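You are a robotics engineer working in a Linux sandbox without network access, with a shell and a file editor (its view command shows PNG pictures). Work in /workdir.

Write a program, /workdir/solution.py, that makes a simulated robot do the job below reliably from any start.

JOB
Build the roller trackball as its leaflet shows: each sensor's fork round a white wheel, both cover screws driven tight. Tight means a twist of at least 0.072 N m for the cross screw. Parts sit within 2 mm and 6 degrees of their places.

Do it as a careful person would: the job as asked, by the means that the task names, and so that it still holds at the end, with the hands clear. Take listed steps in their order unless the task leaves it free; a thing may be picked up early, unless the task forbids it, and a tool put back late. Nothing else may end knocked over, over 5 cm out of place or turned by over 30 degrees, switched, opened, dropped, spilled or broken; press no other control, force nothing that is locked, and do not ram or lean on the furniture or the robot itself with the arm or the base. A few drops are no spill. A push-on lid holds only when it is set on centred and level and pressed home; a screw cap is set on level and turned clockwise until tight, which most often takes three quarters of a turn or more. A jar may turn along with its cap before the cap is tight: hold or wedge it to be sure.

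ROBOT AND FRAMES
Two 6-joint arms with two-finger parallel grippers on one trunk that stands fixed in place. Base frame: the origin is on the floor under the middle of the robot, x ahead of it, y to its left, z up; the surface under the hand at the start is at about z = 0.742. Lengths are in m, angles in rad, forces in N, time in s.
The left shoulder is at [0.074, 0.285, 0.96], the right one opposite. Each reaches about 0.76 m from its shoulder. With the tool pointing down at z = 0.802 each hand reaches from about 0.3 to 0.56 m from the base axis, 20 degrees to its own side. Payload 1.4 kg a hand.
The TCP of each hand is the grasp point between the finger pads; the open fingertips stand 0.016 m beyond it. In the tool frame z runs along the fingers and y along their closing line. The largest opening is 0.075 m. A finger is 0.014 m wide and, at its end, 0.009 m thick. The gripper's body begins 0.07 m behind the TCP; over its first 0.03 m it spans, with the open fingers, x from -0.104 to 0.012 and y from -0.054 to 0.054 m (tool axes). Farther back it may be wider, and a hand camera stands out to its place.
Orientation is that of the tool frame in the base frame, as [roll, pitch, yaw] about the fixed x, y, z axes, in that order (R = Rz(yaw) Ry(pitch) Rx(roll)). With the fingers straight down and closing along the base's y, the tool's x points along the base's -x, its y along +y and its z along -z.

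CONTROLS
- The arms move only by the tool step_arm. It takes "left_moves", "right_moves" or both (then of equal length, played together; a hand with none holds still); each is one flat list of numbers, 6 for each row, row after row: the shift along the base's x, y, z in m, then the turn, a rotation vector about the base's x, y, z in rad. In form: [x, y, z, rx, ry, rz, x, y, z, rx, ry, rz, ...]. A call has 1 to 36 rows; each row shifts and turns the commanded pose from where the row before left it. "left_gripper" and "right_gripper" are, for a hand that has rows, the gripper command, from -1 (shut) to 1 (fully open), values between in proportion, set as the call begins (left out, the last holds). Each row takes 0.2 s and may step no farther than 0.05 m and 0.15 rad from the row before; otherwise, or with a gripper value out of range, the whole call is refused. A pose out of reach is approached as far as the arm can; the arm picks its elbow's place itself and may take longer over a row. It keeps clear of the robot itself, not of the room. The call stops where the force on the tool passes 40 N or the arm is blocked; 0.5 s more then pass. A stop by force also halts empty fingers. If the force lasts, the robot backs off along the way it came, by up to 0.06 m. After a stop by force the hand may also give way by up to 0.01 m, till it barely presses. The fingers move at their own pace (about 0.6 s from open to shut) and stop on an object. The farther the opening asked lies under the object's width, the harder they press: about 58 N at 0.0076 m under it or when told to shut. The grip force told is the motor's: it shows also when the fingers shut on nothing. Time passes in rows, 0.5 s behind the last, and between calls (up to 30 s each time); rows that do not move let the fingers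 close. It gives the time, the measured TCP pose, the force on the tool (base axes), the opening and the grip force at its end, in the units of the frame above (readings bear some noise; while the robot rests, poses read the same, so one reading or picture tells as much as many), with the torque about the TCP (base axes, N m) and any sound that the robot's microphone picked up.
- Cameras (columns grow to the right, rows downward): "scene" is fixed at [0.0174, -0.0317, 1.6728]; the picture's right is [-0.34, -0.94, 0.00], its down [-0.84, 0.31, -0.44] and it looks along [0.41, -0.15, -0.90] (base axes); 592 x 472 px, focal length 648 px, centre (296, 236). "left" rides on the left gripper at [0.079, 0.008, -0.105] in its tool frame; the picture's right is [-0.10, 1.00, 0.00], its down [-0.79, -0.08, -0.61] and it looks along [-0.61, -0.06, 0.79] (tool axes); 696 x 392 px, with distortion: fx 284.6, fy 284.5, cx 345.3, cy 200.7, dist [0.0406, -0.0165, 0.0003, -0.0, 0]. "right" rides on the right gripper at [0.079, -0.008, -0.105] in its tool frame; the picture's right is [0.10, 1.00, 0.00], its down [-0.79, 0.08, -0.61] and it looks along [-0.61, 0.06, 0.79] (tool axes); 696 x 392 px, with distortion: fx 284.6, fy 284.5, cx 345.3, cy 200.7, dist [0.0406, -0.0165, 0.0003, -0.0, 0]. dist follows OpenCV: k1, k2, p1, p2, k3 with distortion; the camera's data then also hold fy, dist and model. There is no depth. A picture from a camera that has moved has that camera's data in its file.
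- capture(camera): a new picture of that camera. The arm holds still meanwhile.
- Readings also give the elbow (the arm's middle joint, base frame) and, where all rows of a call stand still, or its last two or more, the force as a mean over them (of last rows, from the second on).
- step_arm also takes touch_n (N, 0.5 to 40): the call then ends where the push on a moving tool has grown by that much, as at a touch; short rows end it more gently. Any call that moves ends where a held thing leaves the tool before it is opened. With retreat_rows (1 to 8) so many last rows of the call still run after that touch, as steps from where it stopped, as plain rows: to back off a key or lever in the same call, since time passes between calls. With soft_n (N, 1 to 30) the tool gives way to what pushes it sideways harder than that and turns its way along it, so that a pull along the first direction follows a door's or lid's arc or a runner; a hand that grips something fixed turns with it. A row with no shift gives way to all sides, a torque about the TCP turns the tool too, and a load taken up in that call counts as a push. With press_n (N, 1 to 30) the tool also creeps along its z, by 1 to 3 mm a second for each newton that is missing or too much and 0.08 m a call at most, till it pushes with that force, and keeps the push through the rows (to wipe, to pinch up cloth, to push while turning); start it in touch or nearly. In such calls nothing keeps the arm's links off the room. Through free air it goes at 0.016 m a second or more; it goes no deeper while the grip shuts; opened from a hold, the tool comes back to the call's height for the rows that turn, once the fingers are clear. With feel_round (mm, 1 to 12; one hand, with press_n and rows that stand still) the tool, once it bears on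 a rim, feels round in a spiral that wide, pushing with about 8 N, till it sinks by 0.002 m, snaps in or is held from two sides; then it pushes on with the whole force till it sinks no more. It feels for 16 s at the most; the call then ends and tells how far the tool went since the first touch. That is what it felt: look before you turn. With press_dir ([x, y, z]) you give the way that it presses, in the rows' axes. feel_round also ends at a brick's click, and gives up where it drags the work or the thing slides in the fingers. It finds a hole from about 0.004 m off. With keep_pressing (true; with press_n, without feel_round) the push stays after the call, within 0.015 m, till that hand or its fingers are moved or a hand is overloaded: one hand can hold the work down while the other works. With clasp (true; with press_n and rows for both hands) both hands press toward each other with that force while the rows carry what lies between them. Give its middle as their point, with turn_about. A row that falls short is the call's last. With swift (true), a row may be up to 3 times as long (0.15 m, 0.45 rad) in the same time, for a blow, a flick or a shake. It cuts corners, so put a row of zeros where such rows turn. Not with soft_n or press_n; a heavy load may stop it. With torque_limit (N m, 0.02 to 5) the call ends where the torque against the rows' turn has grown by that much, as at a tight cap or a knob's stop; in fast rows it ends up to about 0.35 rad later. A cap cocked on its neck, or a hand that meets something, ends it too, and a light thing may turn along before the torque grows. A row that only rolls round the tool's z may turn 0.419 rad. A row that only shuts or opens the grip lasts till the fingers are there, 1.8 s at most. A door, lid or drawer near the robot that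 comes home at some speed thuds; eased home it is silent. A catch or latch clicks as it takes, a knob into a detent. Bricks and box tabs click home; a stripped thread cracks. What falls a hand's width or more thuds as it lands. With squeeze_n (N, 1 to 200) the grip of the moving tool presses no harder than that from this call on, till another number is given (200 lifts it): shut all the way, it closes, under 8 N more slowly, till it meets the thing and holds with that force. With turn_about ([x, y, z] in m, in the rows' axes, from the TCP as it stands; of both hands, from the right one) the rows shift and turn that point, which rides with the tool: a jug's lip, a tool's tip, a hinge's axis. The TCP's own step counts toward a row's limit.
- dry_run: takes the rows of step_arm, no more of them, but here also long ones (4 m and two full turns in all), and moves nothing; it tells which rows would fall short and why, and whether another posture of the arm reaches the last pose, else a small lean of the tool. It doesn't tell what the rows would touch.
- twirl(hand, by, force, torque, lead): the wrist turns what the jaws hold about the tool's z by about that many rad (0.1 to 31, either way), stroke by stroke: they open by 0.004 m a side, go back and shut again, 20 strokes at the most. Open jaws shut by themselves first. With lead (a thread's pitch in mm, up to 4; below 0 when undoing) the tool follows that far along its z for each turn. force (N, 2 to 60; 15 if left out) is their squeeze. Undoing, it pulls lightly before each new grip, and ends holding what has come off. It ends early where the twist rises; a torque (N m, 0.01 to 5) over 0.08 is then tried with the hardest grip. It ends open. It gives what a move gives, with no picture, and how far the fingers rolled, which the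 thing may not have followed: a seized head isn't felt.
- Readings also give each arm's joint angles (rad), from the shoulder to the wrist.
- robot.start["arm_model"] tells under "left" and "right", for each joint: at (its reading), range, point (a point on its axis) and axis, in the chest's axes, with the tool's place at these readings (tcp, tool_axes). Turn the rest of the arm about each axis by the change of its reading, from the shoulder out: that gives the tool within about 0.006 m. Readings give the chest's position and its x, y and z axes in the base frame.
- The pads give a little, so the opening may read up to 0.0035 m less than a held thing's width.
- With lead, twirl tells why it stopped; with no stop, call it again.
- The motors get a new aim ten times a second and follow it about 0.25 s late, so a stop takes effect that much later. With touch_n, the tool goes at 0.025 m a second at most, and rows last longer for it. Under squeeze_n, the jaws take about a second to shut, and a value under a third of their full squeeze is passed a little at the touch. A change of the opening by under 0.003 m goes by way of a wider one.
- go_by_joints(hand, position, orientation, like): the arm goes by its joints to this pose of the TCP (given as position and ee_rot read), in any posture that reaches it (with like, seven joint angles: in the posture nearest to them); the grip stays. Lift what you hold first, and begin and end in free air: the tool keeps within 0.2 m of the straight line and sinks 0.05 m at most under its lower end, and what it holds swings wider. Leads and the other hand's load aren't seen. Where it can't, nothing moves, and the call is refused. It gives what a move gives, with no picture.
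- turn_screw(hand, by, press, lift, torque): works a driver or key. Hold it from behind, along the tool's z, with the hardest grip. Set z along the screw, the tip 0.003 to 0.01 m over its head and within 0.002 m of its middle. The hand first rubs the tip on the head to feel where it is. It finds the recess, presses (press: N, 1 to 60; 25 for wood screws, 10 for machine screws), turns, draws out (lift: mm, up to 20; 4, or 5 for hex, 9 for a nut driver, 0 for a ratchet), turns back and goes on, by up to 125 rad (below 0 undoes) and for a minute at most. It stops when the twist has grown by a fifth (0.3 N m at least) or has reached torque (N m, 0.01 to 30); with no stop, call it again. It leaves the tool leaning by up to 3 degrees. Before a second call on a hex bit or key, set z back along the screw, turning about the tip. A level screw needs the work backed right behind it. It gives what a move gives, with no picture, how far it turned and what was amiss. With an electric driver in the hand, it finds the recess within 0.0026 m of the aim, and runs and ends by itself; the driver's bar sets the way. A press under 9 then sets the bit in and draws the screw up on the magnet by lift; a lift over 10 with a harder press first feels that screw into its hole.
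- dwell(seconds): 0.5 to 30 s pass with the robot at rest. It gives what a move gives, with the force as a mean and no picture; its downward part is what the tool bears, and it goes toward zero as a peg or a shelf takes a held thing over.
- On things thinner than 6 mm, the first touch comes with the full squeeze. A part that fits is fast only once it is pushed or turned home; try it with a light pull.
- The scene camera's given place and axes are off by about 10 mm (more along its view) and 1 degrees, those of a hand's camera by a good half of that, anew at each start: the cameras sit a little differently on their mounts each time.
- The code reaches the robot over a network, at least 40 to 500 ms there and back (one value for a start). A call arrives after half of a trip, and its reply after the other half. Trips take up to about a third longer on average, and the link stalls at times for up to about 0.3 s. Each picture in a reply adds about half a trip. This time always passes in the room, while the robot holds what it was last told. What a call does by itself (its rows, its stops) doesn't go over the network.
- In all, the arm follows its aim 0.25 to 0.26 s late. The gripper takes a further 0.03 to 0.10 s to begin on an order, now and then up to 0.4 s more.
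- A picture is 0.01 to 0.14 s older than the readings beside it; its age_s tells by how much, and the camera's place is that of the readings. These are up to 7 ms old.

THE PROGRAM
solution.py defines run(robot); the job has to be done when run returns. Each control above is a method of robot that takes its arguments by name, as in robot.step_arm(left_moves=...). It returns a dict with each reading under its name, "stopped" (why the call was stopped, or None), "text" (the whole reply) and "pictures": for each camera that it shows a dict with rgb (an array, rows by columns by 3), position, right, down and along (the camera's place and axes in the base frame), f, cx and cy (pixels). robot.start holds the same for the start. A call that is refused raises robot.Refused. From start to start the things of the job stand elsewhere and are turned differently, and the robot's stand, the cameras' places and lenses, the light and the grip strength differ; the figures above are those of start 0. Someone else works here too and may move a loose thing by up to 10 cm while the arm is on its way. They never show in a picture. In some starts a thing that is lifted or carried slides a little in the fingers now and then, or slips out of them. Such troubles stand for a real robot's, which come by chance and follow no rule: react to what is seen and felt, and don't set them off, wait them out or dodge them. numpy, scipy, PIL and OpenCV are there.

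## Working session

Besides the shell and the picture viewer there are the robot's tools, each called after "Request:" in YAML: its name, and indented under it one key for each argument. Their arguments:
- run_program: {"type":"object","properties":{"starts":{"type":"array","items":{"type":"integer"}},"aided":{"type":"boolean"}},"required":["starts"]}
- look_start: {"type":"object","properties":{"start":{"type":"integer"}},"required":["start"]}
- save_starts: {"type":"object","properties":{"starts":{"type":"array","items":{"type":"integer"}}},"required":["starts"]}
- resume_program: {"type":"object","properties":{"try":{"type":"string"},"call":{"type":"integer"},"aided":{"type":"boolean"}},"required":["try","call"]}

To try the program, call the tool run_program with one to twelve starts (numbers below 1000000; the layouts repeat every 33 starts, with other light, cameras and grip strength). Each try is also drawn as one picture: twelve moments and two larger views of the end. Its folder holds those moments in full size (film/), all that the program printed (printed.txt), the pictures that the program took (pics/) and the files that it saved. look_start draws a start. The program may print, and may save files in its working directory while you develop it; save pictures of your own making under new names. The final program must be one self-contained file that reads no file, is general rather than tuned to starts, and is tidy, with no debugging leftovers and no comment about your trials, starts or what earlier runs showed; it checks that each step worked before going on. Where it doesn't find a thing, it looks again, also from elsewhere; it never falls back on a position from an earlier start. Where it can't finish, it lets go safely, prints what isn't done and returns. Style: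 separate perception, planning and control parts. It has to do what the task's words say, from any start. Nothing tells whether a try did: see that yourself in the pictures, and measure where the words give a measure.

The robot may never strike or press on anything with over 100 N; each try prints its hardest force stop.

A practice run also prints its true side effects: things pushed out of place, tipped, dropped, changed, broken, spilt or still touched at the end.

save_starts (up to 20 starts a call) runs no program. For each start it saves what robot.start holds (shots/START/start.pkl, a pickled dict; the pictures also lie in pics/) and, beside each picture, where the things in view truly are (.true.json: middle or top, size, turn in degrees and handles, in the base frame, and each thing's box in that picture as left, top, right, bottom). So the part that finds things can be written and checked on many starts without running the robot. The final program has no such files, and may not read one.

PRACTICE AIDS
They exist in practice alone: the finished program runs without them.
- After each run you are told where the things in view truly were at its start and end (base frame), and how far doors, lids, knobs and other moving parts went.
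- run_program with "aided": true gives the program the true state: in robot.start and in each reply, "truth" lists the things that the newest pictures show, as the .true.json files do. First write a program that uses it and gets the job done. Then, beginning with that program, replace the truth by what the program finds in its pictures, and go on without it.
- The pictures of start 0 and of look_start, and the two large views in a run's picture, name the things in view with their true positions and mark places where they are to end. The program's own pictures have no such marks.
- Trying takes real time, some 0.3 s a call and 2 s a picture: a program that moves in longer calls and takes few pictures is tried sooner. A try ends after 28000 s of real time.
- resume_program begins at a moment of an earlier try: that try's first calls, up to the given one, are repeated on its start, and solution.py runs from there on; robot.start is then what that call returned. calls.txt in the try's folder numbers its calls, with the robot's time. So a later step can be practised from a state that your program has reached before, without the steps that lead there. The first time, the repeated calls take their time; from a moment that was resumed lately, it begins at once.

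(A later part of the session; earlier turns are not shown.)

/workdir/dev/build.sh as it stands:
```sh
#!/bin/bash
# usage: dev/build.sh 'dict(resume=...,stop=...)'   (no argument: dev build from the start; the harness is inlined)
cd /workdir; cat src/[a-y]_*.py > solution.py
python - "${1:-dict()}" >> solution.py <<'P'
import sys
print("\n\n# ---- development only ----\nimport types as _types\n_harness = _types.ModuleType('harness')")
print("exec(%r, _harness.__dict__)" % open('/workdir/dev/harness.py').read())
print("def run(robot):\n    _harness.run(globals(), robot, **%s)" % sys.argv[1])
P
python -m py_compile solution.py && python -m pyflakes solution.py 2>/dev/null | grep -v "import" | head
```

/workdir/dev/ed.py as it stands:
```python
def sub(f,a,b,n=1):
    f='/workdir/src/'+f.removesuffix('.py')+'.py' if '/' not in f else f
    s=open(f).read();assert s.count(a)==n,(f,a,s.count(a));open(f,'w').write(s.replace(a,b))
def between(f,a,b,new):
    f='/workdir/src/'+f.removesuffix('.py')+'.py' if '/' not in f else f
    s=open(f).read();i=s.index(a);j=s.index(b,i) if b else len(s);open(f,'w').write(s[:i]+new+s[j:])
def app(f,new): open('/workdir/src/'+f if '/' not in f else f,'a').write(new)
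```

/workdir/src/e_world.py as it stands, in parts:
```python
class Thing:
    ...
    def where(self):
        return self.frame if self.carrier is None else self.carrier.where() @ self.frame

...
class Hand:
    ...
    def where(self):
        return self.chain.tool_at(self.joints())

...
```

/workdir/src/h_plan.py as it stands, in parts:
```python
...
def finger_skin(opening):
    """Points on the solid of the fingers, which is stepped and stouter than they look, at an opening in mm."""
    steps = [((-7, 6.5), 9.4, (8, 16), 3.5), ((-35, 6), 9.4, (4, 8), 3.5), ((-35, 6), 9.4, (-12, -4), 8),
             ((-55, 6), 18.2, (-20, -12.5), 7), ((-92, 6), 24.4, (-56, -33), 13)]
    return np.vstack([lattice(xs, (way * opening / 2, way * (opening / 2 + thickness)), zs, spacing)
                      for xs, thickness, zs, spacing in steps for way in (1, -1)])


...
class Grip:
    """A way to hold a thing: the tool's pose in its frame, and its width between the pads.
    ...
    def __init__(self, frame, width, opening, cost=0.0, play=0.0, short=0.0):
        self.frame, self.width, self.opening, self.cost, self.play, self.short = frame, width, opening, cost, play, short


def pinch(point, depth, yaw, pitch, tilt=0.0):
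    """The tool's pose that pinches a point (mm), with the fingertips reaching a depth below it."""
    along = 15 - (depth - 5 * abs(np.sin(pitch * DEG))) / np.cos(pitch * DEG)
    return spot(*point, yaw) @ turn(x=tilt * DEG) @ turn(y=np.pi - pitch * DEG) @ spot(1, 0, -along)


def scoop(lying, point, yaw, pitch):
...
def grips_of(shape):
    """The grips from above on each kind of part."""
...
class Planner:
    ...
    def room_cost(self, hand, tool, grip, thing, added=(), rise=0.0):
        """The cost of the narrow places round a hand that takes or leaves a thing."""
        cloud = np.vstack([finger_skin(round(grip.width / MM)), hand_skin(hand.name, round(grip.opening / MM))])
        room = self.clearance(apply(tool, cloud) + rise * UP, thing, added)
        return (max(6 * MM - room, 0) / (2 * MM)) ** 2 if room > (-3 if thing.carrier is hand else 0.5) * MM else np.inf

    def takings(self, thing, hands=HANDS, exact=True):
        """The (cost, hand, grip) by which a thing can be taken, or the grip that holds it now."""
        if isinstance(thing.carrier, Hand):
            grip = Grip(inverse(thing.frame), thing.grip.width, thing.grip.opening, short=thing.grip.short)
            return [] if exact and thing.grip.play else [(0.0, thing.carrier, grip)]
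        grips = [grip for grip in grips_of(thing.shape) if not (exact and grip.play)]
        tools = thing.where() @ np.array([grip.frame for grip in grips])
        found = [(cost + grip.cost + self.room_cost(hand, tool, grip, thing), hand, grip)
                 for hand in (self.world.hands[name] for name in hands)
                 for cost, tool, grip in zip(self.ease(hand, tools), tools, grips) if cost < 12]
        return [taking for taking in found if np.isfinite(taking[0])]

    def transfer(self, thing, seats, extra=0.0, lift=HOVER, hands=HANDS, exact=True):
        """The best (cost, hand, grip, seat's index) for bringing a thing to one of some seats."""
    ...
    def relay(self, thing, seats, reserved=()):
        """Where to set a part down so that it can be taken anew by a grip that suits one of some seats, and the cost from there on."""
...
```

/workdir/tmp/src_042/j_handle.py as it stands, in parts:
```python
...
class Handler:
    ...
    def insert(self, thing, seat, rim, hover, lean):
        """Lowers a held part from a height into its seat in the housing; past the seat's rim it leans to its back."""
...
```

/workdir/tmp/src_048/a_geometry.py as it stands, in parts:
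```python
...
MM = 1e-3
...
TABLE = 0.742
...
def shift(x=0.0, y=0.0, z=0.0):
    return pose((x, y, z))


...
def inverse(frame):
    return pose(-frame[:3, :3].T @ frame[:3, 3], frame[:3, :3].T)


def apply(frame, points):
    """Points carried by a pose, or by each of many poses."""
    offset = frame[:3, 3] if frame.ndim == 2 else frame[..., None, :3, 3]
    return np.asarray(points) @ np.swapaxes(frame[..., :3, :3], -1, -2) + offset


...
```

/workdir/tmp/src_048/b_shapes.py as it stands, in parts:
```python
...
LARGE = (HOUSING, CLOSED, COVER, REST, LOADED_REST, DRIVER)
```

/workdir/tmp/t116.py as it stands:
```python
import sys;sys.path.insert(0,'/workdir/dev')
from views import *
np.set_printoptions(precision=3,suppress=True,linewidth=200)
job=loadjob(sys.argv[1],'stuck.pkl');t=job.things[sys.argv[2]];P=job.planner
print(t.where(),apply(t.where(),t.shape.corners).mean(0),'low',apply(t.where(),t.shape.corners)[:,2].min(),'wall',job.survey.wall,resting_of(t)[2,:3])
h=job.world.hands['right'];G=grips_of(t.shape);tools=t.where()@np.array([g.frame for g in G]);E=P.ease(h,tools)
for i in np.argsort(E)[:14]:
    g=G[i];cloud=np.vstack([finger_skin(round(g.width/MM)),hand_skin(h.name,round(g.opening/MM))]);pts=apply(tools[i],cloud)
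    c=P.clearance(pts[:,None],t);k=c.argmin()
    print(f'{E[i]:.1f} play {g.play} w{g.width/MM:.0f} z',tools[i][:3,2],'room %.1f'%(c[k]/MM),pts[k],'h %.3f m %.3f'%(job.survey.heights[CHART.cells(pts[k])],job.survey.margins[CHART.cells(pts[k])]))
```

```bash
cd /workdir; python - <<'E'
import sys;sys.path.insert(0,'dev')
from ed import *
sub('h_plan','''self.short = frame, width, opening, cost, play, short
''','''self.short = frame, width, opening, cost, play, short

    def over_table(self, place):
        """For a thing at a place: this grip, or if it has play, one that is raised a little to keep the fingers off the table."""
        lift = TABLE + 1.2 * MM - apply(place @ self.frame, finger_skin(round(self.opening / MM)))[:, 2].min()
        if not (self.play and 0.5 * MM < lift < 7 * MM):
            return self
        return Grip(inverse(place) @ shift(z=lift) @ place @ self.frame, self.width, self.opening, self.cost + lift / (3 * MM), self.play)
''')
sub('h_plan','''        grips = [grip for grip in grips_of(thing.shape) if not (exact and grip.play)]''','''        grips = [grip.over_table(thing.where()) for grip in grips_of(thing.shape) if not (exact and grip.play)]''')
E
cat >> tmp/t116.py <<'E'
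print([(round(c,1),h.name,g.play,g.width) for c,h,g in P.takings(t,exact=False)])
seats=job.things['housing'].where()@np.array(job.SEATS[t.shape])
poses,onward=P.relay(t,seats);print(len(poses),onward.min());r=P.transfer(t,poses,onward,exact=False);print(r[0],r[3] is not None and poses[r[3]])
E
python tmp/t116.py 048_start223 "sensor 2" | tail -7;  grep -B12 -A3 "^!! #403" runs/048_start222/trace.txt | cut -c1-130;  grep -B4 "^!! #252" runs/048_start206/trace.txt | cut -c1-130
```

```text
inf play 0.0 w16 z [-0.214 -0.973 -0.091] room -87.6 [ 0.554 -0.3    0.654] h 0.000 m 0.080
inf play 0.0 w10 z [-0.17  -0.952  0.253] room -110.2 [ 0.573 -0.143  0.632] h 0.000 m 0.231
inf play 0.0 w10 z [-0.337 -0.902  0.269] room -114.5 [ 0.62  -0.158  0.628] h 0.000 m 0.236
inf play 0.0 w10 z [-0.493 -0.825  0.276] room -115.5 [ 0.621 -0.154  0.627] h 0.000 m 0.238
[]
1392 3.6964602535120408
inf False
  #390 l move1 err [0.8 0.6 0.1 0.1 -0.1 0.2] at [226.   37.9 762.9]
  #391 l move1 err [0.5 0.2 -0.0 0.1 -0.0 0.2] at [225.7  37.5 762.9]
  #392 jaws 0 -> 25.8 59.4N
  #393 l move9 err [2.0 -1.6 -5.0 -0.5 -0.4 0.1] at [227.9  36.3 793. ]
  #394 held screwdriver 0.54 n117 | 0.63 n136 -> [-0.0 0.0 -0.0 -0.2 -0.4 0.7]
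  #396 l move13 err [0.9 0.8 0.8 0.4 -0.4 -0.1] at [392.8  63.1 915.2]
  #397 held screwdriver 0.56 n120 | 0.67 n143 -> [0.5 0.2 0.2 -0.0 -0.3 0.3]
  #399 r move29 err [-2.3 -0.2 -2.2 -0.4 0.5 0.3] at [307.4 -35.6 950.3]
  #400 obs screwdriver ok 0.42 n108 [-4.0 -4.4 0.3 -0.1 -0.3 -1.5]
  #401 r move12 err [-1.3 -0.4 -1.6 -0.0 0.5 -0.2] at [343.7  -1.7 933.8]
  #402 obs screwdriver FAIL 0.32 n84 [0.4 -1.2 1.7 -0.0 -0.2 -0.1]
  #403 r move11 err [0.5 0.1 -0.1 0.2 -0.2 0.1] at [308.1 -37.8 952.1]
!! #403 drive the screws tight: the right hand does not see the screwdriver where it is offered
   in drive_screws > pass_over
  #405 r move29 err [0.6 -0.7 0.6 -0.0 -0.3 -0.1] at [ 260.6 -340.7  980.6]
  #407 l move3 err [0.6 1.0 -0.0 0.1 -0.3 0.1] at [392.9  63.7 914.1]
  #251 r move13 err [4.6 -0.5 -1.8 0.0 -0.4 0.1] at [ 304.7 -275.4  815. ]
  #252 obs housing ok 0.65 n564 [-1.8 1.1 -1.0 0.1 0.2 0.1]
  #252 obs screwdriver ok 0.83 n164 [0.2 -0.1 -0.0 -0.0 -0.1 -0.0]
  #252 obs cover FAIL 0.00 n3 [0.2 0.3 -0.1 0.0 0.0 0.0]
!! #252 put the cover on: the cover is not where it was expected
```

```bash
cd /workdir; sed -i 's/G=grips_of(t.shape);/G=[g.over_table(t.where()) for g in grips_of(t.shape)];/; s/\[:14\]/[:6]/' tmp/t116.py; python tmp/t116.py 048_start223 "sensor 2" | tail -9 | head -6
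```

```text
0.7 play 0.002 w28 z [ 0.268 -0.292 -0.918] room 0.0 [ 0.518 -0.38   0.77 ] h 0.018 m 0.000
1.3 play 0.002 w16 z [-0.119 -0.024 -0.993] room -10.8 [ 0.503 -0.401  0.749] h 0.018 m 0.000
1.3 play 0.002 w16 z [-0.071  0.197 -0.978] room -15.8 [ 0.509 -0.377  0.762] h 0.036 m 0.000
1.5 play 0.002 w16 z [-0.142 -0.143 -0.979] room -29.7 [ 0.509 -0.372  0.752] h 0.040 m 0.000
1.7 play 0.002 w16 z [-0.172 -0.309 -0.935] room -11.8 [ 0.502 -0.403  0.748] h 0.018 m 0.000
5.0 play 0.002 w16 z [-0.215 -0.608 -0.764] room -11.8 [ 0.502 -0.404  0.748] h 0.018 m 0.000
```

```bash
cd /workdir; python - <<'E'
import sys;sys.path.insert(0,'dev')
from ed import *
sub('h_plan','''if room > (-3 if thing.carrier is hand else 0.5) * MM else np.inf''','''if room > (-3 if thing.carrier is hand else -1 if grip.play else 0.5) * MM else np.inf''')
E
python tmp/t116.py 048_start223 "sensor 2" | tail -6 | cut -c1-150; cat tmp/t81.py | head -40; grep -c . runs/048_start209/trace.txt; grep -A14 "^!! #874" runs/048_start209/trace.txt | cut -c1-130
```

```text
[(np.float64(11.3), 'right', np.float64(0.002), 0.028)]
1400 3.6964602535120408
45.19447011155978 [[-0.866  0.    -0.5    0.392]
 [-0.5   -0.     0.866 -0.397]
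 [ 0.     1.     0.     0.753]
 [ 0.     0.     0.     1.   ]]
# mock: parts that have fallen over
import sys;sys.path.insert(0,'/workdir/dev')
from mock import *
import mock
kind=sys.argv[1];rng=np.random.default_rng(int(sys.argv[2]))

for trial in range(int(sys.argv[3])):
    run=rng.choice(['043_start105','043_start116','043_start120','043_start121','043_start128'])
    R=Robot(None);job=harness.load(g,open(glob.glob(f'/workdir/runs/{run}/ck_{dict(sensor=4,screw=7,roller=2,driver=8)[kind]}_*.pkl')[0],'rb'),R);R.bind(job)
    part=job.things[dict(sensor='sensor 1',screw='screw 1',roller='encoder roller 1',driver='screwdriver')[kind]];k=rng.integers(1,5) if kind=='sensor' else 0
    if kind=='driver': job.driver_place=part.where()
    lying=RESTINGS[part.shape][k][0] if kind!='driver' else LYING_DRIVER
    H=job.things['housing'].where();P=job.planner.free_poses(part,job.planner.neighbours(part),lying,[H[:2,3]+rng.normal(0,.09,2) for _ in range(200)],[rng.uniform(0,6.28)])
    part.carrier=None;part.frame=P[0];job.world.set_down(part)
    notes=[];g['print']=lambda *x:notes.append(' '.join(x)[:70]);ot=job.take;seq=[];t0=time.time()
    job.take=lambda h,t,gr,*x:(seq.append(f'{h.name[0]}:{t.name[:3]}{t.name[-1]}@{np.degrees(np.arccos(-(t.where()@gr.frame)[2,2])):.0f}') if t.carrier is not h else 0,ot(h,t,gr,*x))[1]
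    try: ok=job.attempt(*job.steps()[dict(sensor=4,screw=7,roller=2,driver=8)[kind]])
    except Exception: ok=traceback.format_exc()[-600:]
    print(run[4:],k,P[0][:2,3].round(2),round(np.degrees(np.arctan2(P[0][1,2],P[0][0,2]) if kind in('sensor','screw') else yaw_of(P[0]))),ok,f'cpu {time.time()-t0:.0f}',*seq,*dict.fromkeys(notes),flush=True)
856
!! #874 put the screwdriver back: stopped in row 19 (left hand): the held thing left the tool; the commanded pose is now the measu
   in return_driver > lay_down > travel > follow > follow > send
  #875 l move5 err [-0.5 0.1 0.0 0.0 -0.0 -0.1] at [373.3 121.8 848.4]
#876 go_by_joints: None {'time': 1799.4}
  #877 jaws None -> 0.1 40.7N
  #879 l move16 err [-0.3 1.1 0.5 0.4 -0.0 0.1] at [249.7 421.1 980.5]
  #881 r move6 err [-1.0 -0.8 -1.5 0.1 0.3 0.3] at [ 252.6 -304.   967.7]
  #884 r move6 err [-0.6 0.2 -0.9 0.1 0.2 0.5] at [ 333.  -303.5  968.9]
  #887 r move6 err [-0.4 0.1 -0.4 -0.3 0.3 0.5] at [ 412.8 -304.1  969.9]
  #890 r move11 err [-0.7 -0.5 -0.2 -0.4 0.4 0.4] at [413.4 -92.7 969.7]
  #893 r move6 err [-0.2 -0.6 -1.6 0.1 0.2 0.4] at [334.1 -92.3 957.5]
  #896 r move6 err [5.7 5.2 -3.2 1.3 -1.6 0.3] at [260.1 -86.2 965.2]
  #899 r move13 err [0.5 -0.2 -0.2 -0.3 -0.1 0.6] at [ 260.5 -340.2  979.8]
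  #901 l move14 err [-0.9 0.1 0.1 -0.1 0.1 0.1] at [253.  160.7 971. ]
  #904 l move6 err [0.5 0.0 0.2 -0.1 -0.0 0.4] at [334.8 159.6 962.2]
```

```bash
cd /workdir; dev/build.sh; python dev/mock.py 048_start203 2>&1 | tail -n 2 | cut -c1-250; cp -r src tmp/src_049
```

```text
048_start203 | (0.33,-0.07,18) calls 242 rows 2318 stand -3 cpu 57 | l:enc r:enc r:idl r:sen r:sen r:bal r:cov r:scr r:scr l:scr
```

Request:
run_program:
  starts: [236,256,260,232,238,243,231,233,234,237,241,254]

```text
start 236: the program ran to its end; ended at 1840 s after 908 calls; force stops 0; side effects: none; picture: runs/049_start236/film.png
truly, at the start (base frame, m): trackball housing middle [0.321, -0.067, 0.762], turned 17.0 degrees; encoder roller middle [0.526, 0.083, 0.76], turned -89.0 degrees; encoder roller middle [0.527, 0.032, 0.76], turned -89.0 degrees; brass idler roller middle [0.523, -0.019, 0.76], turned -89.0 degrees; optical fork sensor middle [0.454, -0.176, 0.756], turned 133.0 degrees; optical fork sensor middle [0.48, -0.218, 0.756], turned -64.0 degrees; red ball middle [0.56, -0.087, 0.775], turned 91.0 degrees; trackball cover middle [0.326, -0.235, 0.757], turned -95.0 degrees; cross screw middle [0.497, -0.108, 0.758], turned 91.0 degrees; blue screwdriver middle [0.33, 0.074, 0.757], turned -22.0 degrees; red plug middle [0.303, 0.181, 0.748], turned -90.0 degrees; blue plug middle [0.348, 0.181, 0.748], turned -90.0 degrees; green plug middle [0.258, 0.181, 0.748], turned -90.0 degrees; yellow plug middle [0.393, 0.181, 0.748], turned -90.0 degrees; white trackball middle [0.305, -0.37, 0.76], turned 119.0 degrees; yellow parts tray middle [0.305, -0.37, 0.75], turned 119.0 degrees
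truly, at the end (base frame, m): trackball housing middle [0.32, -0.067, 0.762], turned 17.0 degrees; red ball middle [0.32, -0.067, 0.78], turned 78.0 degrees; trackball cover middle [0.321, -0.067, 0.779], turned 16.0 degrees; cross screw middle [0.371, -0.095, 0.78], turned 169.0 degrees; cross screw middle [0.269, -0.039, 0.78], turned -173.0 degrees; white trackball middle [0.305, -0.37, 0.76], turned 119.0 degrees; yellow parts tray middle [0.305, -0.37, 0.75], turned 119.0 degrees; green plug middle [0.258, 0.181, 0.748], turned -90.0 degrees; red plug middle [0.303, 0.181, 0.748], turned -90.0 degrees; blue plug middle [0.348, 0.181, 0.748], turned -90.0 degrees; yellow plug middle [0.393, 0.181, 0.748], turned -90.0 degrees; blue screwdriver middle [0.331, 0.073, 0.757], turned -21.0 degrees
reached the end: 908 calls, 157 pictures, t 1840, real 4051

start 256: the program ran to its end; ended at 1832 s after 992 calls; force stops 1, the hardest at 40 N; side effects: none; picture: runs/049_start256/film.png
truly, at the start (base frame, m): trackball housing middle [0.336, -0.076, 0.762], turned -66.0 degrees; encoder roller middle [0.563, 0.069, 0.76], turned -92.0 degrees; encoder roller middle [0.561, 0.018, 0.76], turned -92.0 degrees; brass idler roller middle [0.553, -0.033, 0.76], turned -92.0 degrees; optical fork sensor middle [0.441, -0.075, 0.756], turned 128.0 degrees; optical fork sensor middle [0.549, -0.33, 0.756], turned -16.0 degrees; red ball middle [0.586, -0.102, 0.775], turned -99.0 degrees; trackball cover middle [0.413, -0.232, 0.757], turned -93.0 degrees; cross screw middle [0.523, -0.078, 0.758], turned 88.0 degrees; cross screw middle [0.521, -0.12, 0.758], turned 88.0 degrees; blue screwdriver middle [0.383, 0.042, 0.757], turned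 1.0 degrees; green plug middle [0.308, 0.181, 0.748], turned -90.0 degrees; red plug middle [0.353, 0.181, 0.748], turned -90.0 degrees; blue plug middle [0.398, 0.181, 0.748], turned -90.0 degrees; yellow plug middle [0.443, 0.181, 0.748], turned -90.0 degrees; white trackball middle [0.486, -0.383, 0.76], turned 98.0 degrees
truly, at the end (base frame, m): trackball housing middle [0.363, -0.107, 0.762], turned 9.0 degrees; red ball middle [0.363, -0.108, 0.779], turned -102.0 degrees; trackball cover middle [0.363, -0.107, 0.779], turned 9.0 degrees; cross screw middle [0.409, -0.142, 0.78], turned -49.0 degrees; cross screw middle [0.316, -0.073, 0.78], turned 178.0 degrees; white trackball middle [0.486, -0.383, 0.76], turned 98.0 degrees; yellow parts tray middle [0.486, -0.383, 0.75], turned 98.0 degrees; green plug middle [0.308, 0.181, 0.748], turned -90.0 degrees; red plug middle [0.353, 0.181, 0.748], turned -90.0 degrees; blue plug middle [0.398, 0.181, 0.748], turned -90.0 degrees; yellow plug middle [0.443, 0.181, 0.748], turned -90.0 degrees; blue screwdriver middle [0.385, 0.04, 0.757], turned 1.0 degrees
#165 fit the sensors: the sensor 2 is not where it was expected
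#938 drive the screws tight: stopped in row 3 (right hand): the force on the tool passed its limit at 40 N (the readings are from after
reached the end: 992 calls, 166 pictures, t 1832, real 4019

start 260: the program ran to its end; ended at 1722 s after 891 calls; force stops 1, the hardest at 40 N; side effects: none; picture: runs/049_start260/film.png
truly, at the start (base frame, m): trackball housing middle [0.341, -0.01, 0.762], turned 82.0 degrees; encoder roller middle [0.527, 0.167, 0.76], turned -90.0 degrees; encoder roller middle [0.527, 0.116, 0.76], turned -90.0 degrees; brass idler roller middle [0.521, 0.065, 0.76], turned -90.0 degrees; optical fork sensor middle [0.524, -0.203, 0.756], turned 140.0 degrees; optical fork sensor middle [0.499, -0.327, 0.756], turned -174.0 degrees; red ball middle [0.556, -0.004, 0.775], turned 90.0 degrees; trackball cover middle [0.391, -0.159, 0.757], turned 174.0 degrees; cross screw middle [0.492, 0.019, 0.758], turned 90.0 degrees; cross screw middle [0.492, -0.023, 0.758], turned 90.0 degrees; blue screwdriver middle [0.359, 0.086, 0.757], turned 1.0 degrees; red plug middle [0.303, 0.231, 0.748], turned -90.0 degrees; blue plug middle [0.348, 0.231, 0.748], turned -90.0 degrees; green plug middle [0.258, 0.231, 0.748], turned -90.0 degrees; yellow plug middle [0.393, 0.231, 0.748], turned -90.0 degrees; white trackball middle [0.287, -0.242, 0.76], turned 90.0 degrees
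truly, at the end (base frame, m): trackball housing middle [0.347, -0.019, 0.762], turned 6.0 degrees; red ball middle [0.347, -0.019, 0.78], turned 67.0 degrees; trackball cover middle [0.348, -0.02, 0.779], turned -173.0 degrees; cross screw middle [0.302, 0.017, 0.78], turned -66.0 degrees; cross screw middle [0.393, -0.055, 0.78], turned 179.0 degrees; white trackball middle [0.287, -0.242, 0.76], turned 90.0 degrees; yellow parts tray middle [0.287, -0.242, 0.75], turned 90.0 degrees; green plug middle [0.258, 0.231, 0.748], turned -90.0 degrees; red plug middle [0.303, 0.231, 0.748], turned -90.0 degrees; blue plug middle [0.348, 0.231, 0.748], turned -90.0 degrees; yellow plug middle [0.393, 0.231, 0.748], turned -90.0 degrees; blue screwdriver middle [0.358, 0.087, 0.757], turned 0.0 degrees
#618 drive the screws tight: stopped in row 3 (right hand): the force on the tool passed its limit at 40 N (the readings are from after
reached the end: 891 calls, 156 pictures, t 1722, real 3876

start 232: the program ran to its end; ended at 2163 s after 1041 calls; force stops 0; side effects: none; picture: runs/049_start232/film.png
truly, at the start (base frame, m): trackball housing middle [0.244, -0.144, 0.762], turned -12.0 degrees; encoder roller middle [0.41, 0.021, 0.76], turned -88.0 degrees; encoder roller middle [0.411, -0.03, 0.76], turned -88.0 degrees; brass idler roller middle [0.407, -0.081, 0.76], turned -88.0 degrees; optical fork sensor middle [0.296, -0.361, 0.756], turned 156.0 degrees; optical fork sensor middle [0.345, -0.303, 0.756], turned -42.0 degrees; red ball middle [0.445, -0.149, 0.775], turned 92.0 degrees; trackball cover middle [0.203, -0.291, 0.757], turned 180.0 degrees; cross screw middle [0.38, -0.128, 0.758], turned 92.0 degrees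; cross screw middle [0.381, -0.17, 0.758], turned 92.0 degrees; yellow parts tray middle [0.156, -0.426, 0.75], turned 79.0 degrees; yellow plug middle [0.293, 0.131, 0.748], turned -90.0 degrees; blue plug middle [0.248, 0.131, 0.748], turned -90.0 degrees; wiring chart middle [0.619, 0.325, 0.875], turned -90.0 degrees; trackball leaflet middle [0.613, -0.223, 0.875], turned -96.0 degrees; roller rest middle [0.418, -0.071, 0.751], turned -88.0 degrees
truly, at the end (base frame, m): trackball housing middle [0.281, -0.159, 0.762], turned -138.0 degrees; red ball middle [0.281, -0.159, 0.779], turned 149.0 degrees; trackball cover middle [0.281, -0.159, 0.779], turned -138.0 degrees; cross screw middle [0.339, -0.162, 0.78], turned 64.0 degrees; cross screw middle [0.223, -0.156, 0.78], turned 63.0 degrees; yellow parts tray middle [0.156, -0.426, 0.75], turned 79.0 degrees; blue plug middle [0.248, 0.131, 0.748], turned -90.0 degrees; red plug middle [0.203, 0.131, 0.748], turned -90.0 degrees; yellow plug middle [0.293, 0.131, 0.748], turned -90.0 degrees; roller rest middle [0.419, -0.071, 0.751], turned -88.0 degrees; trackball leaflet middle [0.613, -0.223, 0.875], turned -96.0 degrees; blue screwdriver middle [0.245, -0.007, 0.757], turned -18.0 degrees; wiring chart middle [0.619, 0.325, 0.875], turned -90.0 degrees
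#59 place the housing: the housing is not where it was expected
#199 fit the sensors: the sensor 1 is not where it was expected
#363 fit the sensors: the sensor 2 does not go into its seat
reached the end: 1041 calls, 218 pictures, t 2163, real 4511

start 238: the program ran to its end; ended at 1664 s after 852 calls; force stops 0; side effects: none; picture: runs/049_start238/film.png
truly, at the start (base frame, m): trackball housing middle [0.297, -0.007, 0.762], turned -177.0 degrees; encoder roller middle [0.507, 0.133, 0.76], turned -81.0 degrees; encoder roller middle [0.515, 0.083, 0.76], turned -81.0 degrees; brass idler roller middle [0.517, 0.031, 0.76], turned -81.0 degrees; optical fork sensor middle [0.518, -0.137, 0.756], turned -39.0 degrees; optical fork sensor middle [0.337, -0.252, 0.756], turned -87.0 degrees; red ball middle [0.564, -0.03, 0.775], turned 99.0 degrees; trackball cover middle [0.361, -0.157, 0.757], turned -167.0 degrees; cross screw middle [0.497, -0.019, 0.758], turned 99.0 degrees; cross screw middle [0.504, -0.06, 0.758], turned 99.0 degrees; blue screwdriver middle [0.329, 0.098, 0.757], turned 5.0 degrees; red plug middle [0.303, 0.231, 0.748], turned -90.0 degrees; green plug middle [0.258, 0.231, 0.748], turned -90.0 degrees; blue plug middle [0.348, 0.231, 0.748], turned -90.0 degrees; yellow plug middle [0.393, 0.231, 0.748], turned -90.0 degrees; roller rest middle [0.528, 0.043, 0.751], turned -81.0 degrees
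truly, at the end (base frame, m): trackball housing middle [0.324, -0.019, 0.762], turned -13.0 degrees; red ball middle [0.324, -0.019, 0.78], turned 24.0 degrees; trackball cover middle [0.324, -0.02, 0.779], turned 167.0 degrees; cross screw middle [0.355, -0.069, 0.78], turned -90.0 degrees; cross screw middle [0.293, 0.03, 0.78], turned -164.0 degrees; green plug middle [0.258, 0.231, 0.748], turned -90.0 degrees; white trackball middle [0.453, -0.329, 0.76], turned 122.0 degrees; red plug middle [0.303, 0.231, 0.748], turned -90.0 degrees; yellow parts tray middle [0.453, -0.329, 0.75], turned 122.0 degrees; blue plug middle [0.348, 0.231, 0.748], turned -90.0 degrees; yellow plug middle [0.393, 0.231, 0.748], turned -90.0 degrees; blue screwdriver middle [0.332, 0.097, 0.757], turned 4.0 degrees
reached the end: 852 calls, 148 pictures, t 1664, real 3854

start 243: the program ran to its end; ended at 2096 s after 917 calls; force stops 1, the hardest at 40 N; side effects: none; picture: runs/049_start243/film.png
truly, at the start (base frame, m): trackball housing middle [0.265, -0.109, 0.762], turned -91.0 degrees; encoder roller middle [0.404, -0.045, 0.76], turned -90.0 degrees; encoder roller middle [0.404, -0.096, 0.76], turned -90.0 degrees; brass idler roller middle [0.398, -0.147, 0.76], turned -90.0 degrees; optical fork sensor middle [0.301, -0.289, 0.756], turned -68.0 degrees; optical fork sensor middle [0.312, -0.348, 0.756], turned -19.0 degrees; red ball middle [0.434, -0.216, 0.775], turned 90.0 degrees; trackball cover middle [0.206, -0.267, 0.757], turned 78.0 degrees; cross screw middle [0.37, -0.194, 0.758], turned 90.0 degrees; cross screw middle [0.37, -0.236, 0.758], turned 90.0 degrees; blue screwdriver middle [0.287, 0.033, 0.757],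 turned 9.0 degrees; white trackball middle [0.314, -0.417, 0.76], turned 123.0 degrees; yellow parts tray middle [0.314, -0.417, 0.75], turned 123.0 degrees; blue plug middle [0.248, 0.131, 0.748], turned -90.0 degrees; yellow plug middle [0.293, 0.131, 0.748], turned -90.0 degrees; red plug middle [0.203, 0.131, 0.748], turned -90.0 degrees
truly, at the end (base frame, m): trackball housing middle [0.268, -0.107, 0.762], turned -136.0 degrees; red ball middle [0.268, -0.107, 0.779], turned 165.0 degrees; trackball cover middle [0.268, -0.107, 0.779], turned 44.0 degrees; cross screw middle [0.21, -0.106, 0.78], turned 59.0 degrees; cross screw middle [0.326, -0.107, 0.78], turned 74.0 degrees; white trackball middle [0.314, -0.417, 0.76], turned 123.0 degrees; yellow parts tray middle [0.314, -0.417, 0.75], turned 123.0 degrees; roller rest middle [0.41, -0.138, 0.751], turned -90.0 degrees; blue plug middle [0.248, 0.131, 0.748], turned -90.0 degrees; yellow plug middle [0.293, 0.131, 0.748], turned -90.0 degrees; red plug middle [0.203, 0.131, 0.748], turned -90.0 degrees; wiring chart middle [0.619, 0.325, 0.875], turned -90.0 degrees; trackball leaflet middle [0.616, -0.183, 0.875], turned -95.0 degrees; blue screwdriver middle [0.288, 0.032, 0.757], turned 9.0 degrees
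#775 drive the screws tight: stopped in row 3 (right hand): the force on the tool passed its limit at 40 N (the readings are from after
reached the end: 917 calls, 172 pictures, t 2096, real 4328

start 231: the program ran to its end; ended at 1799 s after 911 calls; force stops 1, the hardest at 40 N; side effects: none; picture: runs/049_start231/film.png
truly, at the start (base frame, m): trackball housing middle [0.252, -0.121, 0.762], turned -170.0 degrees; encoder roller middle [0.455, 0.003, 0.76], turned -85.0 degrees; encoder roller middle [0.46, -0.048, 0.76], turned -85.0 degrees; brass idler roller middle [0.459, -0.099, 0.76], turned -85.0 degrees; optical fork sensor middle [0.405, -0.294, 0.756], turned -95.0 degrees; optical fork sensor middle [0.455, -0.341, 0.756], turned 134.0 degrees; red ball middle [0.501, -0.164, 0.775], turned 95.0 degrees; trackball cover middle [0.275, -0.279, 0.757], turned -102.0 degrees; cross screw middle [0.435, -0.148, 0.758], turned 95.0 degrees; cross screw middle [0.439, -0.19, 0.758], turned 95.0 degrees; white trackball middle [0.348, -0.402, 0.76], turned 75.0 degrees; yellow parts tray middle [0.348, -0.402, 0.75], turned 75.0 degrees; blue plug middle [0.298, 0.131, 0.748], turned -90.0 degrees; yellow plug middle [0.343, 0.131, 0.748], turned -90.0 degrees; red plug middle [0.253, 0.131, 0.748], turned -90.0 degrees; green plug middle [0.208, 0.131, 0.748], turned -90.0 degrees
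truly, at the end (base frame, m): trackball housing middle [0.349, -0.135, 0.762], turned 98.0 degrees; red ball middle [0.349, -0.135, 0.779], turned 41.0 degrees; trackball cover middle [0.35, -0.134, 0.779], turned -82.0 degrees; cross screw middle [0.384, -0.089, 0.78], turned 79.0 degrees; cross screw middle [0.315, -0.181, 0.78], turned 41.0 degrees; white trackball middle [0.348, -0.402, 0.76], turned 75.0 degrees; yellow parts tray middle [0.348, -0.402, 0.75], turned 75.0 degrees; red plug middle [0.253, 0.131, 0.748], turned -90.0 degrees; blue plug middle [0.298, 0.131, 0.748], turned -90.0 degrees; green plug middle [0.208, 0.131, 0.748], turned -90.0 degrees; yellow plug middle [0.343, 0.131, 0.748], turned -90.0 degrees; roller rest middle [0.47, -0.089, 0.751], turned -84.0 degrees; blue screwdriver middle [0.286, -0.007, 0.757], turned -8.0 degrees; wiring chart middle [0.669, 0.325, 0.875], turned -90.0 degrees
#797 drive the screws tight: stopped in row 3 (right hand): the force on the tool passed its limit at 40 N (the readings are from after
reached the end: 911 calls, 151 pictures, t 1799, real 3882

start 233: the program ran to its end; ended at 1783 s after 932 calls; force stops 0; side effects: none; picture: runs/049_start233/film.png
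truly, at the start (base frame, m): trackball housing middle [0.385, -0.073, 0.762], turned -168.0 degrees; encoder roller middle [0.565, -0.012, 0.76], turned -93.0 degrees; encoder roller middle [0.563, -0.063, 0.76], turned -93.0 degrees; brass idler roller middle [0.554, -0.113, 0.76], turned -93.0 degrees; optical fork sensor middle [0.544, -0.339, 0.756], turned -63.0 degrees; optical fork sensor middle [0.423, -0.369, 0.756], turned -156.0 degrees; red ball middle [0.587, -0.183, 0.775], turned 87.0 degrees; trackball cover middle [0.37, -0.238, 0.757], turned 172.0 degrees; cross screw middle [0.524, -0.158, 0.758], turned 87.0 degrees; cross screw middle [0.522, -0.2, 0.758], turned 87.0 degrees; white trackball middle [0.314, -0.364, 0.76], turned 73.0 degrees; blue screwdriver middle [0.407, 0.072, 0.757], turned 10.0 degrees; yellow parts tray middle [0.314, -0.364, 0.75], turned 73.0 degrees; green plug middle [0.308, 0.181, 0.748], turned -90.0 degrees; red plug middle [0.353, 0.181, 0.748], turned -90.0 degrees; blue plug middle [0.398, 0.181, 0.748], turned -90.0 degrees
truly, at the end (base frame, m): trackball housing middle [0.358, -0.094, 0.762], turned -32.0 degrees; red ball middle [0.358, -0.094, 0.78], turned 62.0 degrees; trackball cover middle [0.358, -0.094, 0.779], turned 148.0 degrees; cross screw middle [0.371, -0.15, 0.78], turned -18.0 degrees; cross screw middle [0.345, -0.037, 0.78], turned 178.0 degrees; white trackball middle [0.314, -0.364, 0.76], turned 73.0 degrees; yellow parts tray middle [0.314, -0.364, 0.75], turned 73.0 degrees; green plug middle [0.308, 0.181, 0.748], turned -90.0 degrees; red plug middle [0.353, 0.181, 0.748], turned -90.0 degrees; blue plug middle [0.398, 0.181, 0.748], turned -90.0 degrees; yellow plug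 middle [0.443, 0.181, 0.748], turned -90.0 degrees; blue screwdriver middle [0.405, 0.072, 0.757], turned 11.0 degrees
reached the end: 932 calls, 164 pictures, t 1782, real 4008

start 234: the program ran to its end; ended at 1875 s after 890 calls; force stops 0; side effects: none; picture: runs/049_start234/film.png
truly, at the start (base frame, m): trackball housing middle [0.227, -0.023, 0.762], turned 165.0 degrees; encoder roller middle [0.418, 0.128, 0.76], turned -88.0 degrees; encoder roller middle [0.42, 0.077, 0.76], turned -88.0 degrees; brass idler roller middle [0.416, 0.026, 0.76], turned -88.0 degrees; optical fork sensor middle [0.431, -0.201, 0.756], turned 50.0 degrees; optical fork sensor middle [0.331, -0.058, 0.756], turned 172.0 degrees; red ball middle [0.455, -0.041, 0.775], turned 92.0 degrees; trackball cover middle [0.261, -0.181, 0.757], turned -106.0 degrees; cross screw middle [0.39, -0.021, 0.758], turned 92.0 degrees; cross screw middle [0.392, -0.063, 0.758], turned 92.0 degrees; white trackball middle [0.333, -0.315, 0.76], turned 58.0 degrees; yellow plug middle [0.293, 0.231, 0.748], turned -90.0 degrees; blue plug middle [0.248, 0.231, 0.748], turned -90.0 degrees; yellow parts tray middle [0.333, -0.315, 0.75], turned 58.0 degrees; red plug middle [0.203, 0.231, 0.748], turned -90.0 degrees; roller rest middle [0.428, 0.036, 0.751], turned -88.0 degrees
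truly, at the end (base frame, m): trackball housing middle [0.286, -0.014, 0.762], turned -150.0 degrees; red ball middle [0.286, -0.014, 0.78], turned -174.0 degrees; trackball cover middle [0.286, -0.013, 0.779], turned -150.0 degrees; cross screw middle [0.23, 0.001, 0.78], turned 48.0 degrees; cross screw middle [0.342, -0.028, 0.78], turned 82.0 degrees; white trackball middle [0.333, -0.315, 0.76], turned 58.0 degrees; yellow parts tray middle [0.333, -0.315, 0.75], turned 58.0 degrees; blue plug middle [0.248, 0.231, 0.748], turned -90.0 degrees; red plug middle [0.203, 0.231, 0.748], turned -90.0 degrees; yellow plug middle [0.293, 0.231, 0.748], turned -90.0 degrees; green plug middle [0.158, 0.231, 0.748], turned -90.0 degrees; blue screwdriver middle [0.244, 0.125, 0.757], turned 8.0 degrees; wiring chart middle [0.619, 0.425, 0.875], turned -90.0 degrees
reached the end: 890 calls, 152 pictures, t 1875, real 4160

start 237: the program ran to its end; ended at 2976 s after 1793 calls; force stops 1, the hardest at 40 N; side effects: tb driver is still touched; picture: runs/049_start237/film.png
truly, at the start (base frame, m): trackball housing middle [0.336, -0.006, 0.762], turned -96.0 degrees; encoder roller middle [0.522, 0.118, 0.76], turned -97.0 degrees; encoder roller middle [0.516, 0.067, 0.76], turned -97.0 degrees; brass idler roller middle [0.505, 0.017, 0.76], turned -96.0 degrees; optical fork sensor middle [0.597, -0.134, 0.756], turned 19.0 degrees; optical fork sensor middle [0.479, -0.245, 0.756], turned 92.0 degrees; red ball middle [0.533, -0.055, 0.775], turned 84.0 degrees; trackball cover middle [0.321, -0.186, 0.757], turned -177.0 degrees; cross screw middle [0.472, -0.026, 0.758], turned 84.0 degrees; cross screw middle [0.467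, -0.067, 0.758], turned 84.0 degrees; blue screwdriver middle [0.331, 0.139, 0.757], turned 16.0 degrees; red plug middle [0.303, 0.231, 0.748], turned -90.0 degrees; blue plug middle [0.348, 0.231, 0.748], turned -90.0 degrees; green plug middle [0.258, 0.231, 0.748], turned -90.0 degrees; yellow plug middle [0.393, 0.231, 0.748], turned -90.0 degrees; roller rest middle [0.518, 0.026, 0.751], turned -96.0 degrees
truly, at the end (base frame, m): trackball housing middle [0.36, -0.056, 0.762], turned -11.0 degrees; red ball middle [0.36, -0.056, 0.779], turned 58.0 degrees; trackball cover middle [0.361, -0.056, 0.779], turned 169.0 degrees; cross screw middle [0.393, -0.104, 0.78], turned 103.0 degrees; cross screw middle [0.328, -0.008, 0.782], turned -8.0 degrees; blue screwdriver middle [0.325, -0.003, 0.891], turned 39.0 degrees; roller rest middle [0.518, 0.026, 0.751], turned -96.0 degrees; red plug middle [0.303, 0.231, 0.748], turned -90.0 degrees; blue plug middle [0.348, 0.231, 0.748], turned -90.0 degrees; yellow plug middle [0.393, 0.231, 0.748], turned -90.0 degrees; white trackball middle [0.33, -0.322, 0.76], turned 107.0 degrees; yellow parts tray middle [0.33, -0.322, 0.75], turned 107.0 degrees; trackball leaflet middle [0.746, -0.012, 0.875], turned -89.0 degrees
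#31 find the parts: cannot find the screwdriver and the ball and the sensor 1 and the sensor 2
#842 drive the screws tight: the screw 1 does not come tight
#996 drive the screws tight: stopped in row 3 (right hand): the force on the tool passed its limit at 40 N (the readings are from after
#1534 drive the screws tight: the screw 1 does not come tight
FAILED in 8 drive the screws tight RuntimeError('dev time limit') call 1793

start 241: the program ran to its end; ended at 1785 s after 949 calls; force stops 0; side effects: none; picture: runs/049_start241/film.png
truly, at the start (base frame, m): trackball housing middle [0.298, -0.096, 0.762], turned 95.0 degrees; encoder roller middle [0.482, -0.014, 0.76], turned -96.0 degrees; encoder roller middle [0.477, -0.065, 0.76], turned -96.0 degrees; brass idler roller middle [0.466, -0.115, 0.76], turned -96.0 degrees; optical fork sensor middle [0.45, -0.265, 0.756], turned 101.0 degrees; optical fork sensor middle [0.425, -0.338, 0.756], turned -49.0 degrees; red ball middle [0.495, -0.187, 0.775], turned 84.0 degrees; trackball cover middle [0.288, -0.243, 0.757], turned -92.0 degrees; cross screw middle [0.434, -0.159, 0.758], turned 84.0 degrees; cross screw middle [0.43, -0.201, 0.758], turned 84.0 degrees; blue screwdriver middle [0.284, 0.043, 0.757], turned -8.0 degrees; white trackball middle [0.287, -0.387, 0.76], turned 77.0 degrees; yellow parts tray middle [0.287, -0.387, 0.75], turned 77.0 degrees; red plug middle [0.253, 0.181, 0.748], turned -90.0 degrees; blue plug middle [0.298, 0.181, 0.748], turned -90.0 degrees; green plug middle [0.208, 0.181, 0.748], turned -90.0 degrees
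truly, at the end (base frame, m): trackball housing middle [0.337, -0.101, 0.762], turned 19.0 degrees; red ball middle [0.337, -0.101, 0.779], turned 176.0 degrees; trackball cover middle [0.338, -0.101, 0.779], turned -161.0 degrees; cross screw middle [0.389, -0.127, 0.78], turned 56.0 degrees; cross screw middle [0.285, -0.076, 0.78], turned 96.0 degrees; white trackball middle [0.287, -0.387, 0.76], turned 77.0 degrees; yellow parts tray middle [0.287, -0.387, 0.75], turned 77.0 degrees; red plug middle [0.253, 0.181, 0.748], turned -90.0 degrees; green plug middle [0.208, 0.181, 0.748], turned -90.0 degrees; blue plug middle [0.298, 0.181, 0.748], turned -90.0 degrees; yellow plug middle [0.343, 0.181, 0.748], turned -90.0 degrees; roller rest middle [0.479, -0.107, 0.751], turned -96.0 degrees; blue screwdriver middle [0.286, 0.043, 0.757], turned -8.0 degrees; wiring chart middle [0.669, 0.375, 0.875], turned -90.0 degrees
#197 fit the sensors: the sensor 2 is not where it was expected
reached the end: 949 calls, 170 pictures, t 1785, real 3983

start 254: the program ran to its end; ended at 756 s after 327 calls; force stops 0; side effects: none; picture: runs/049_start254/film.png
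truly, at the start (base frame, m): trackball housing middle [0.317, -0.024, 0.762], turned -43.0 degrees; encoder roller middle [0.511, 0.067, 0.76], turned -82.0 degrees; encoder roller middle [0.518, 0.017, 0.76], turned -82.0 degrees; brass idler roller middle [0.519, -0.035, 0.76], turned -82.0 degrees; optical fork sensor middle [0.434, 0.045, 0.756], turned -159.0 degrees; optical fork sensor middle [0.424, -0.02, 0.756], turned -161.0 degrees; red ball middle [0.563, -0.098, 0.775], turned 98.0 degrees; trackball cover middle [0.335, -0.201, 0.757], turned 92.0 degrees; cross screw middle [0.497, -0.084, 0.758], turned 98.0 degrees; cross screw middle [0.503, -0.126, 0.758], turned 98.0 degrees; blue screwdriver middle [0.334, 0.103, 0.757], turned 5.0 degrees; blue plug middle [0.348, 0.231, 0.748], turned -90.0 degrees; red plug middle [0.303, 0.231, 0.748], turned -90.0 degrees; yellow plug middle [0.393, 0.231, 0.748], turned -90.0 degrees; green plug middle [0.258, 0.231, 0.748], turned -90.0 degrees; white trackball middle [0.341, -0.321, 0.76], turned 61.0 degrees
truly, at the end (base frame, m): trackball housing middle [0.329, -0.055, 0.762], turned 17.0 degrees; red ball middle [0.329, -0.055, 0.78], turned 71.0 degrees; trackball cover middle [0.329, -0.055, 0.779], turned -163.0 degrees; cross screw middle [0.497, -0.085, 0.758], turned 98.0 degrees; cross screw middle [0.503, -0.126, 0.758], turned 98.0 degrees; white trackball middle [0.341, -0.321, 0.76], turned 61.0 degrees; yellow parts tray middle [0.341, -0.321, 0.75], turned 61.0 degrees; red plug middle [0.303, 0.231, 0.748], turned -90.0 degrees; green plug middle [0.258, 0.231, 0.748], turned -90.0 degrees; blue plug middle [0.348, 0.231, 0.748], turned -90.0 degrees; yellow plug middle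 [0.393, 0.231, 0.748], turned -90.0 degrees; blue screwdriver middle [0.334, 0.103, 0.757], turned 5.0 degrees
#310 put the screws in: left hand out of reach, approached as far as the arm can: row 4 (row 4: the arm would meet the other arm; short
#311 put the screws in: left hand out of reach, approached as far as the arm can: row 1 (row 1: the arm would meet the other arm; short
#312 put the screws in: left hand out of reach, approached as far as the arm can: row 1 (row 1: the arm would meet the other arm; short
#313 put the screws in: left hand out of reach, approached as far as the arm can: row 1 (row 1: the arm would meet the other arm; short
#314 put the screws in: left hand out of reach, approached as far as the arm can: row 1 (row 1: the arm would meet the other arm; short
#315 put the screws in: left hand out of reach, approached as far as the arm can: row 1 (row 1: the arm would meet the other arm; short
FAILED in 7 put the screws in RuntimeError('gave up') call 327
```

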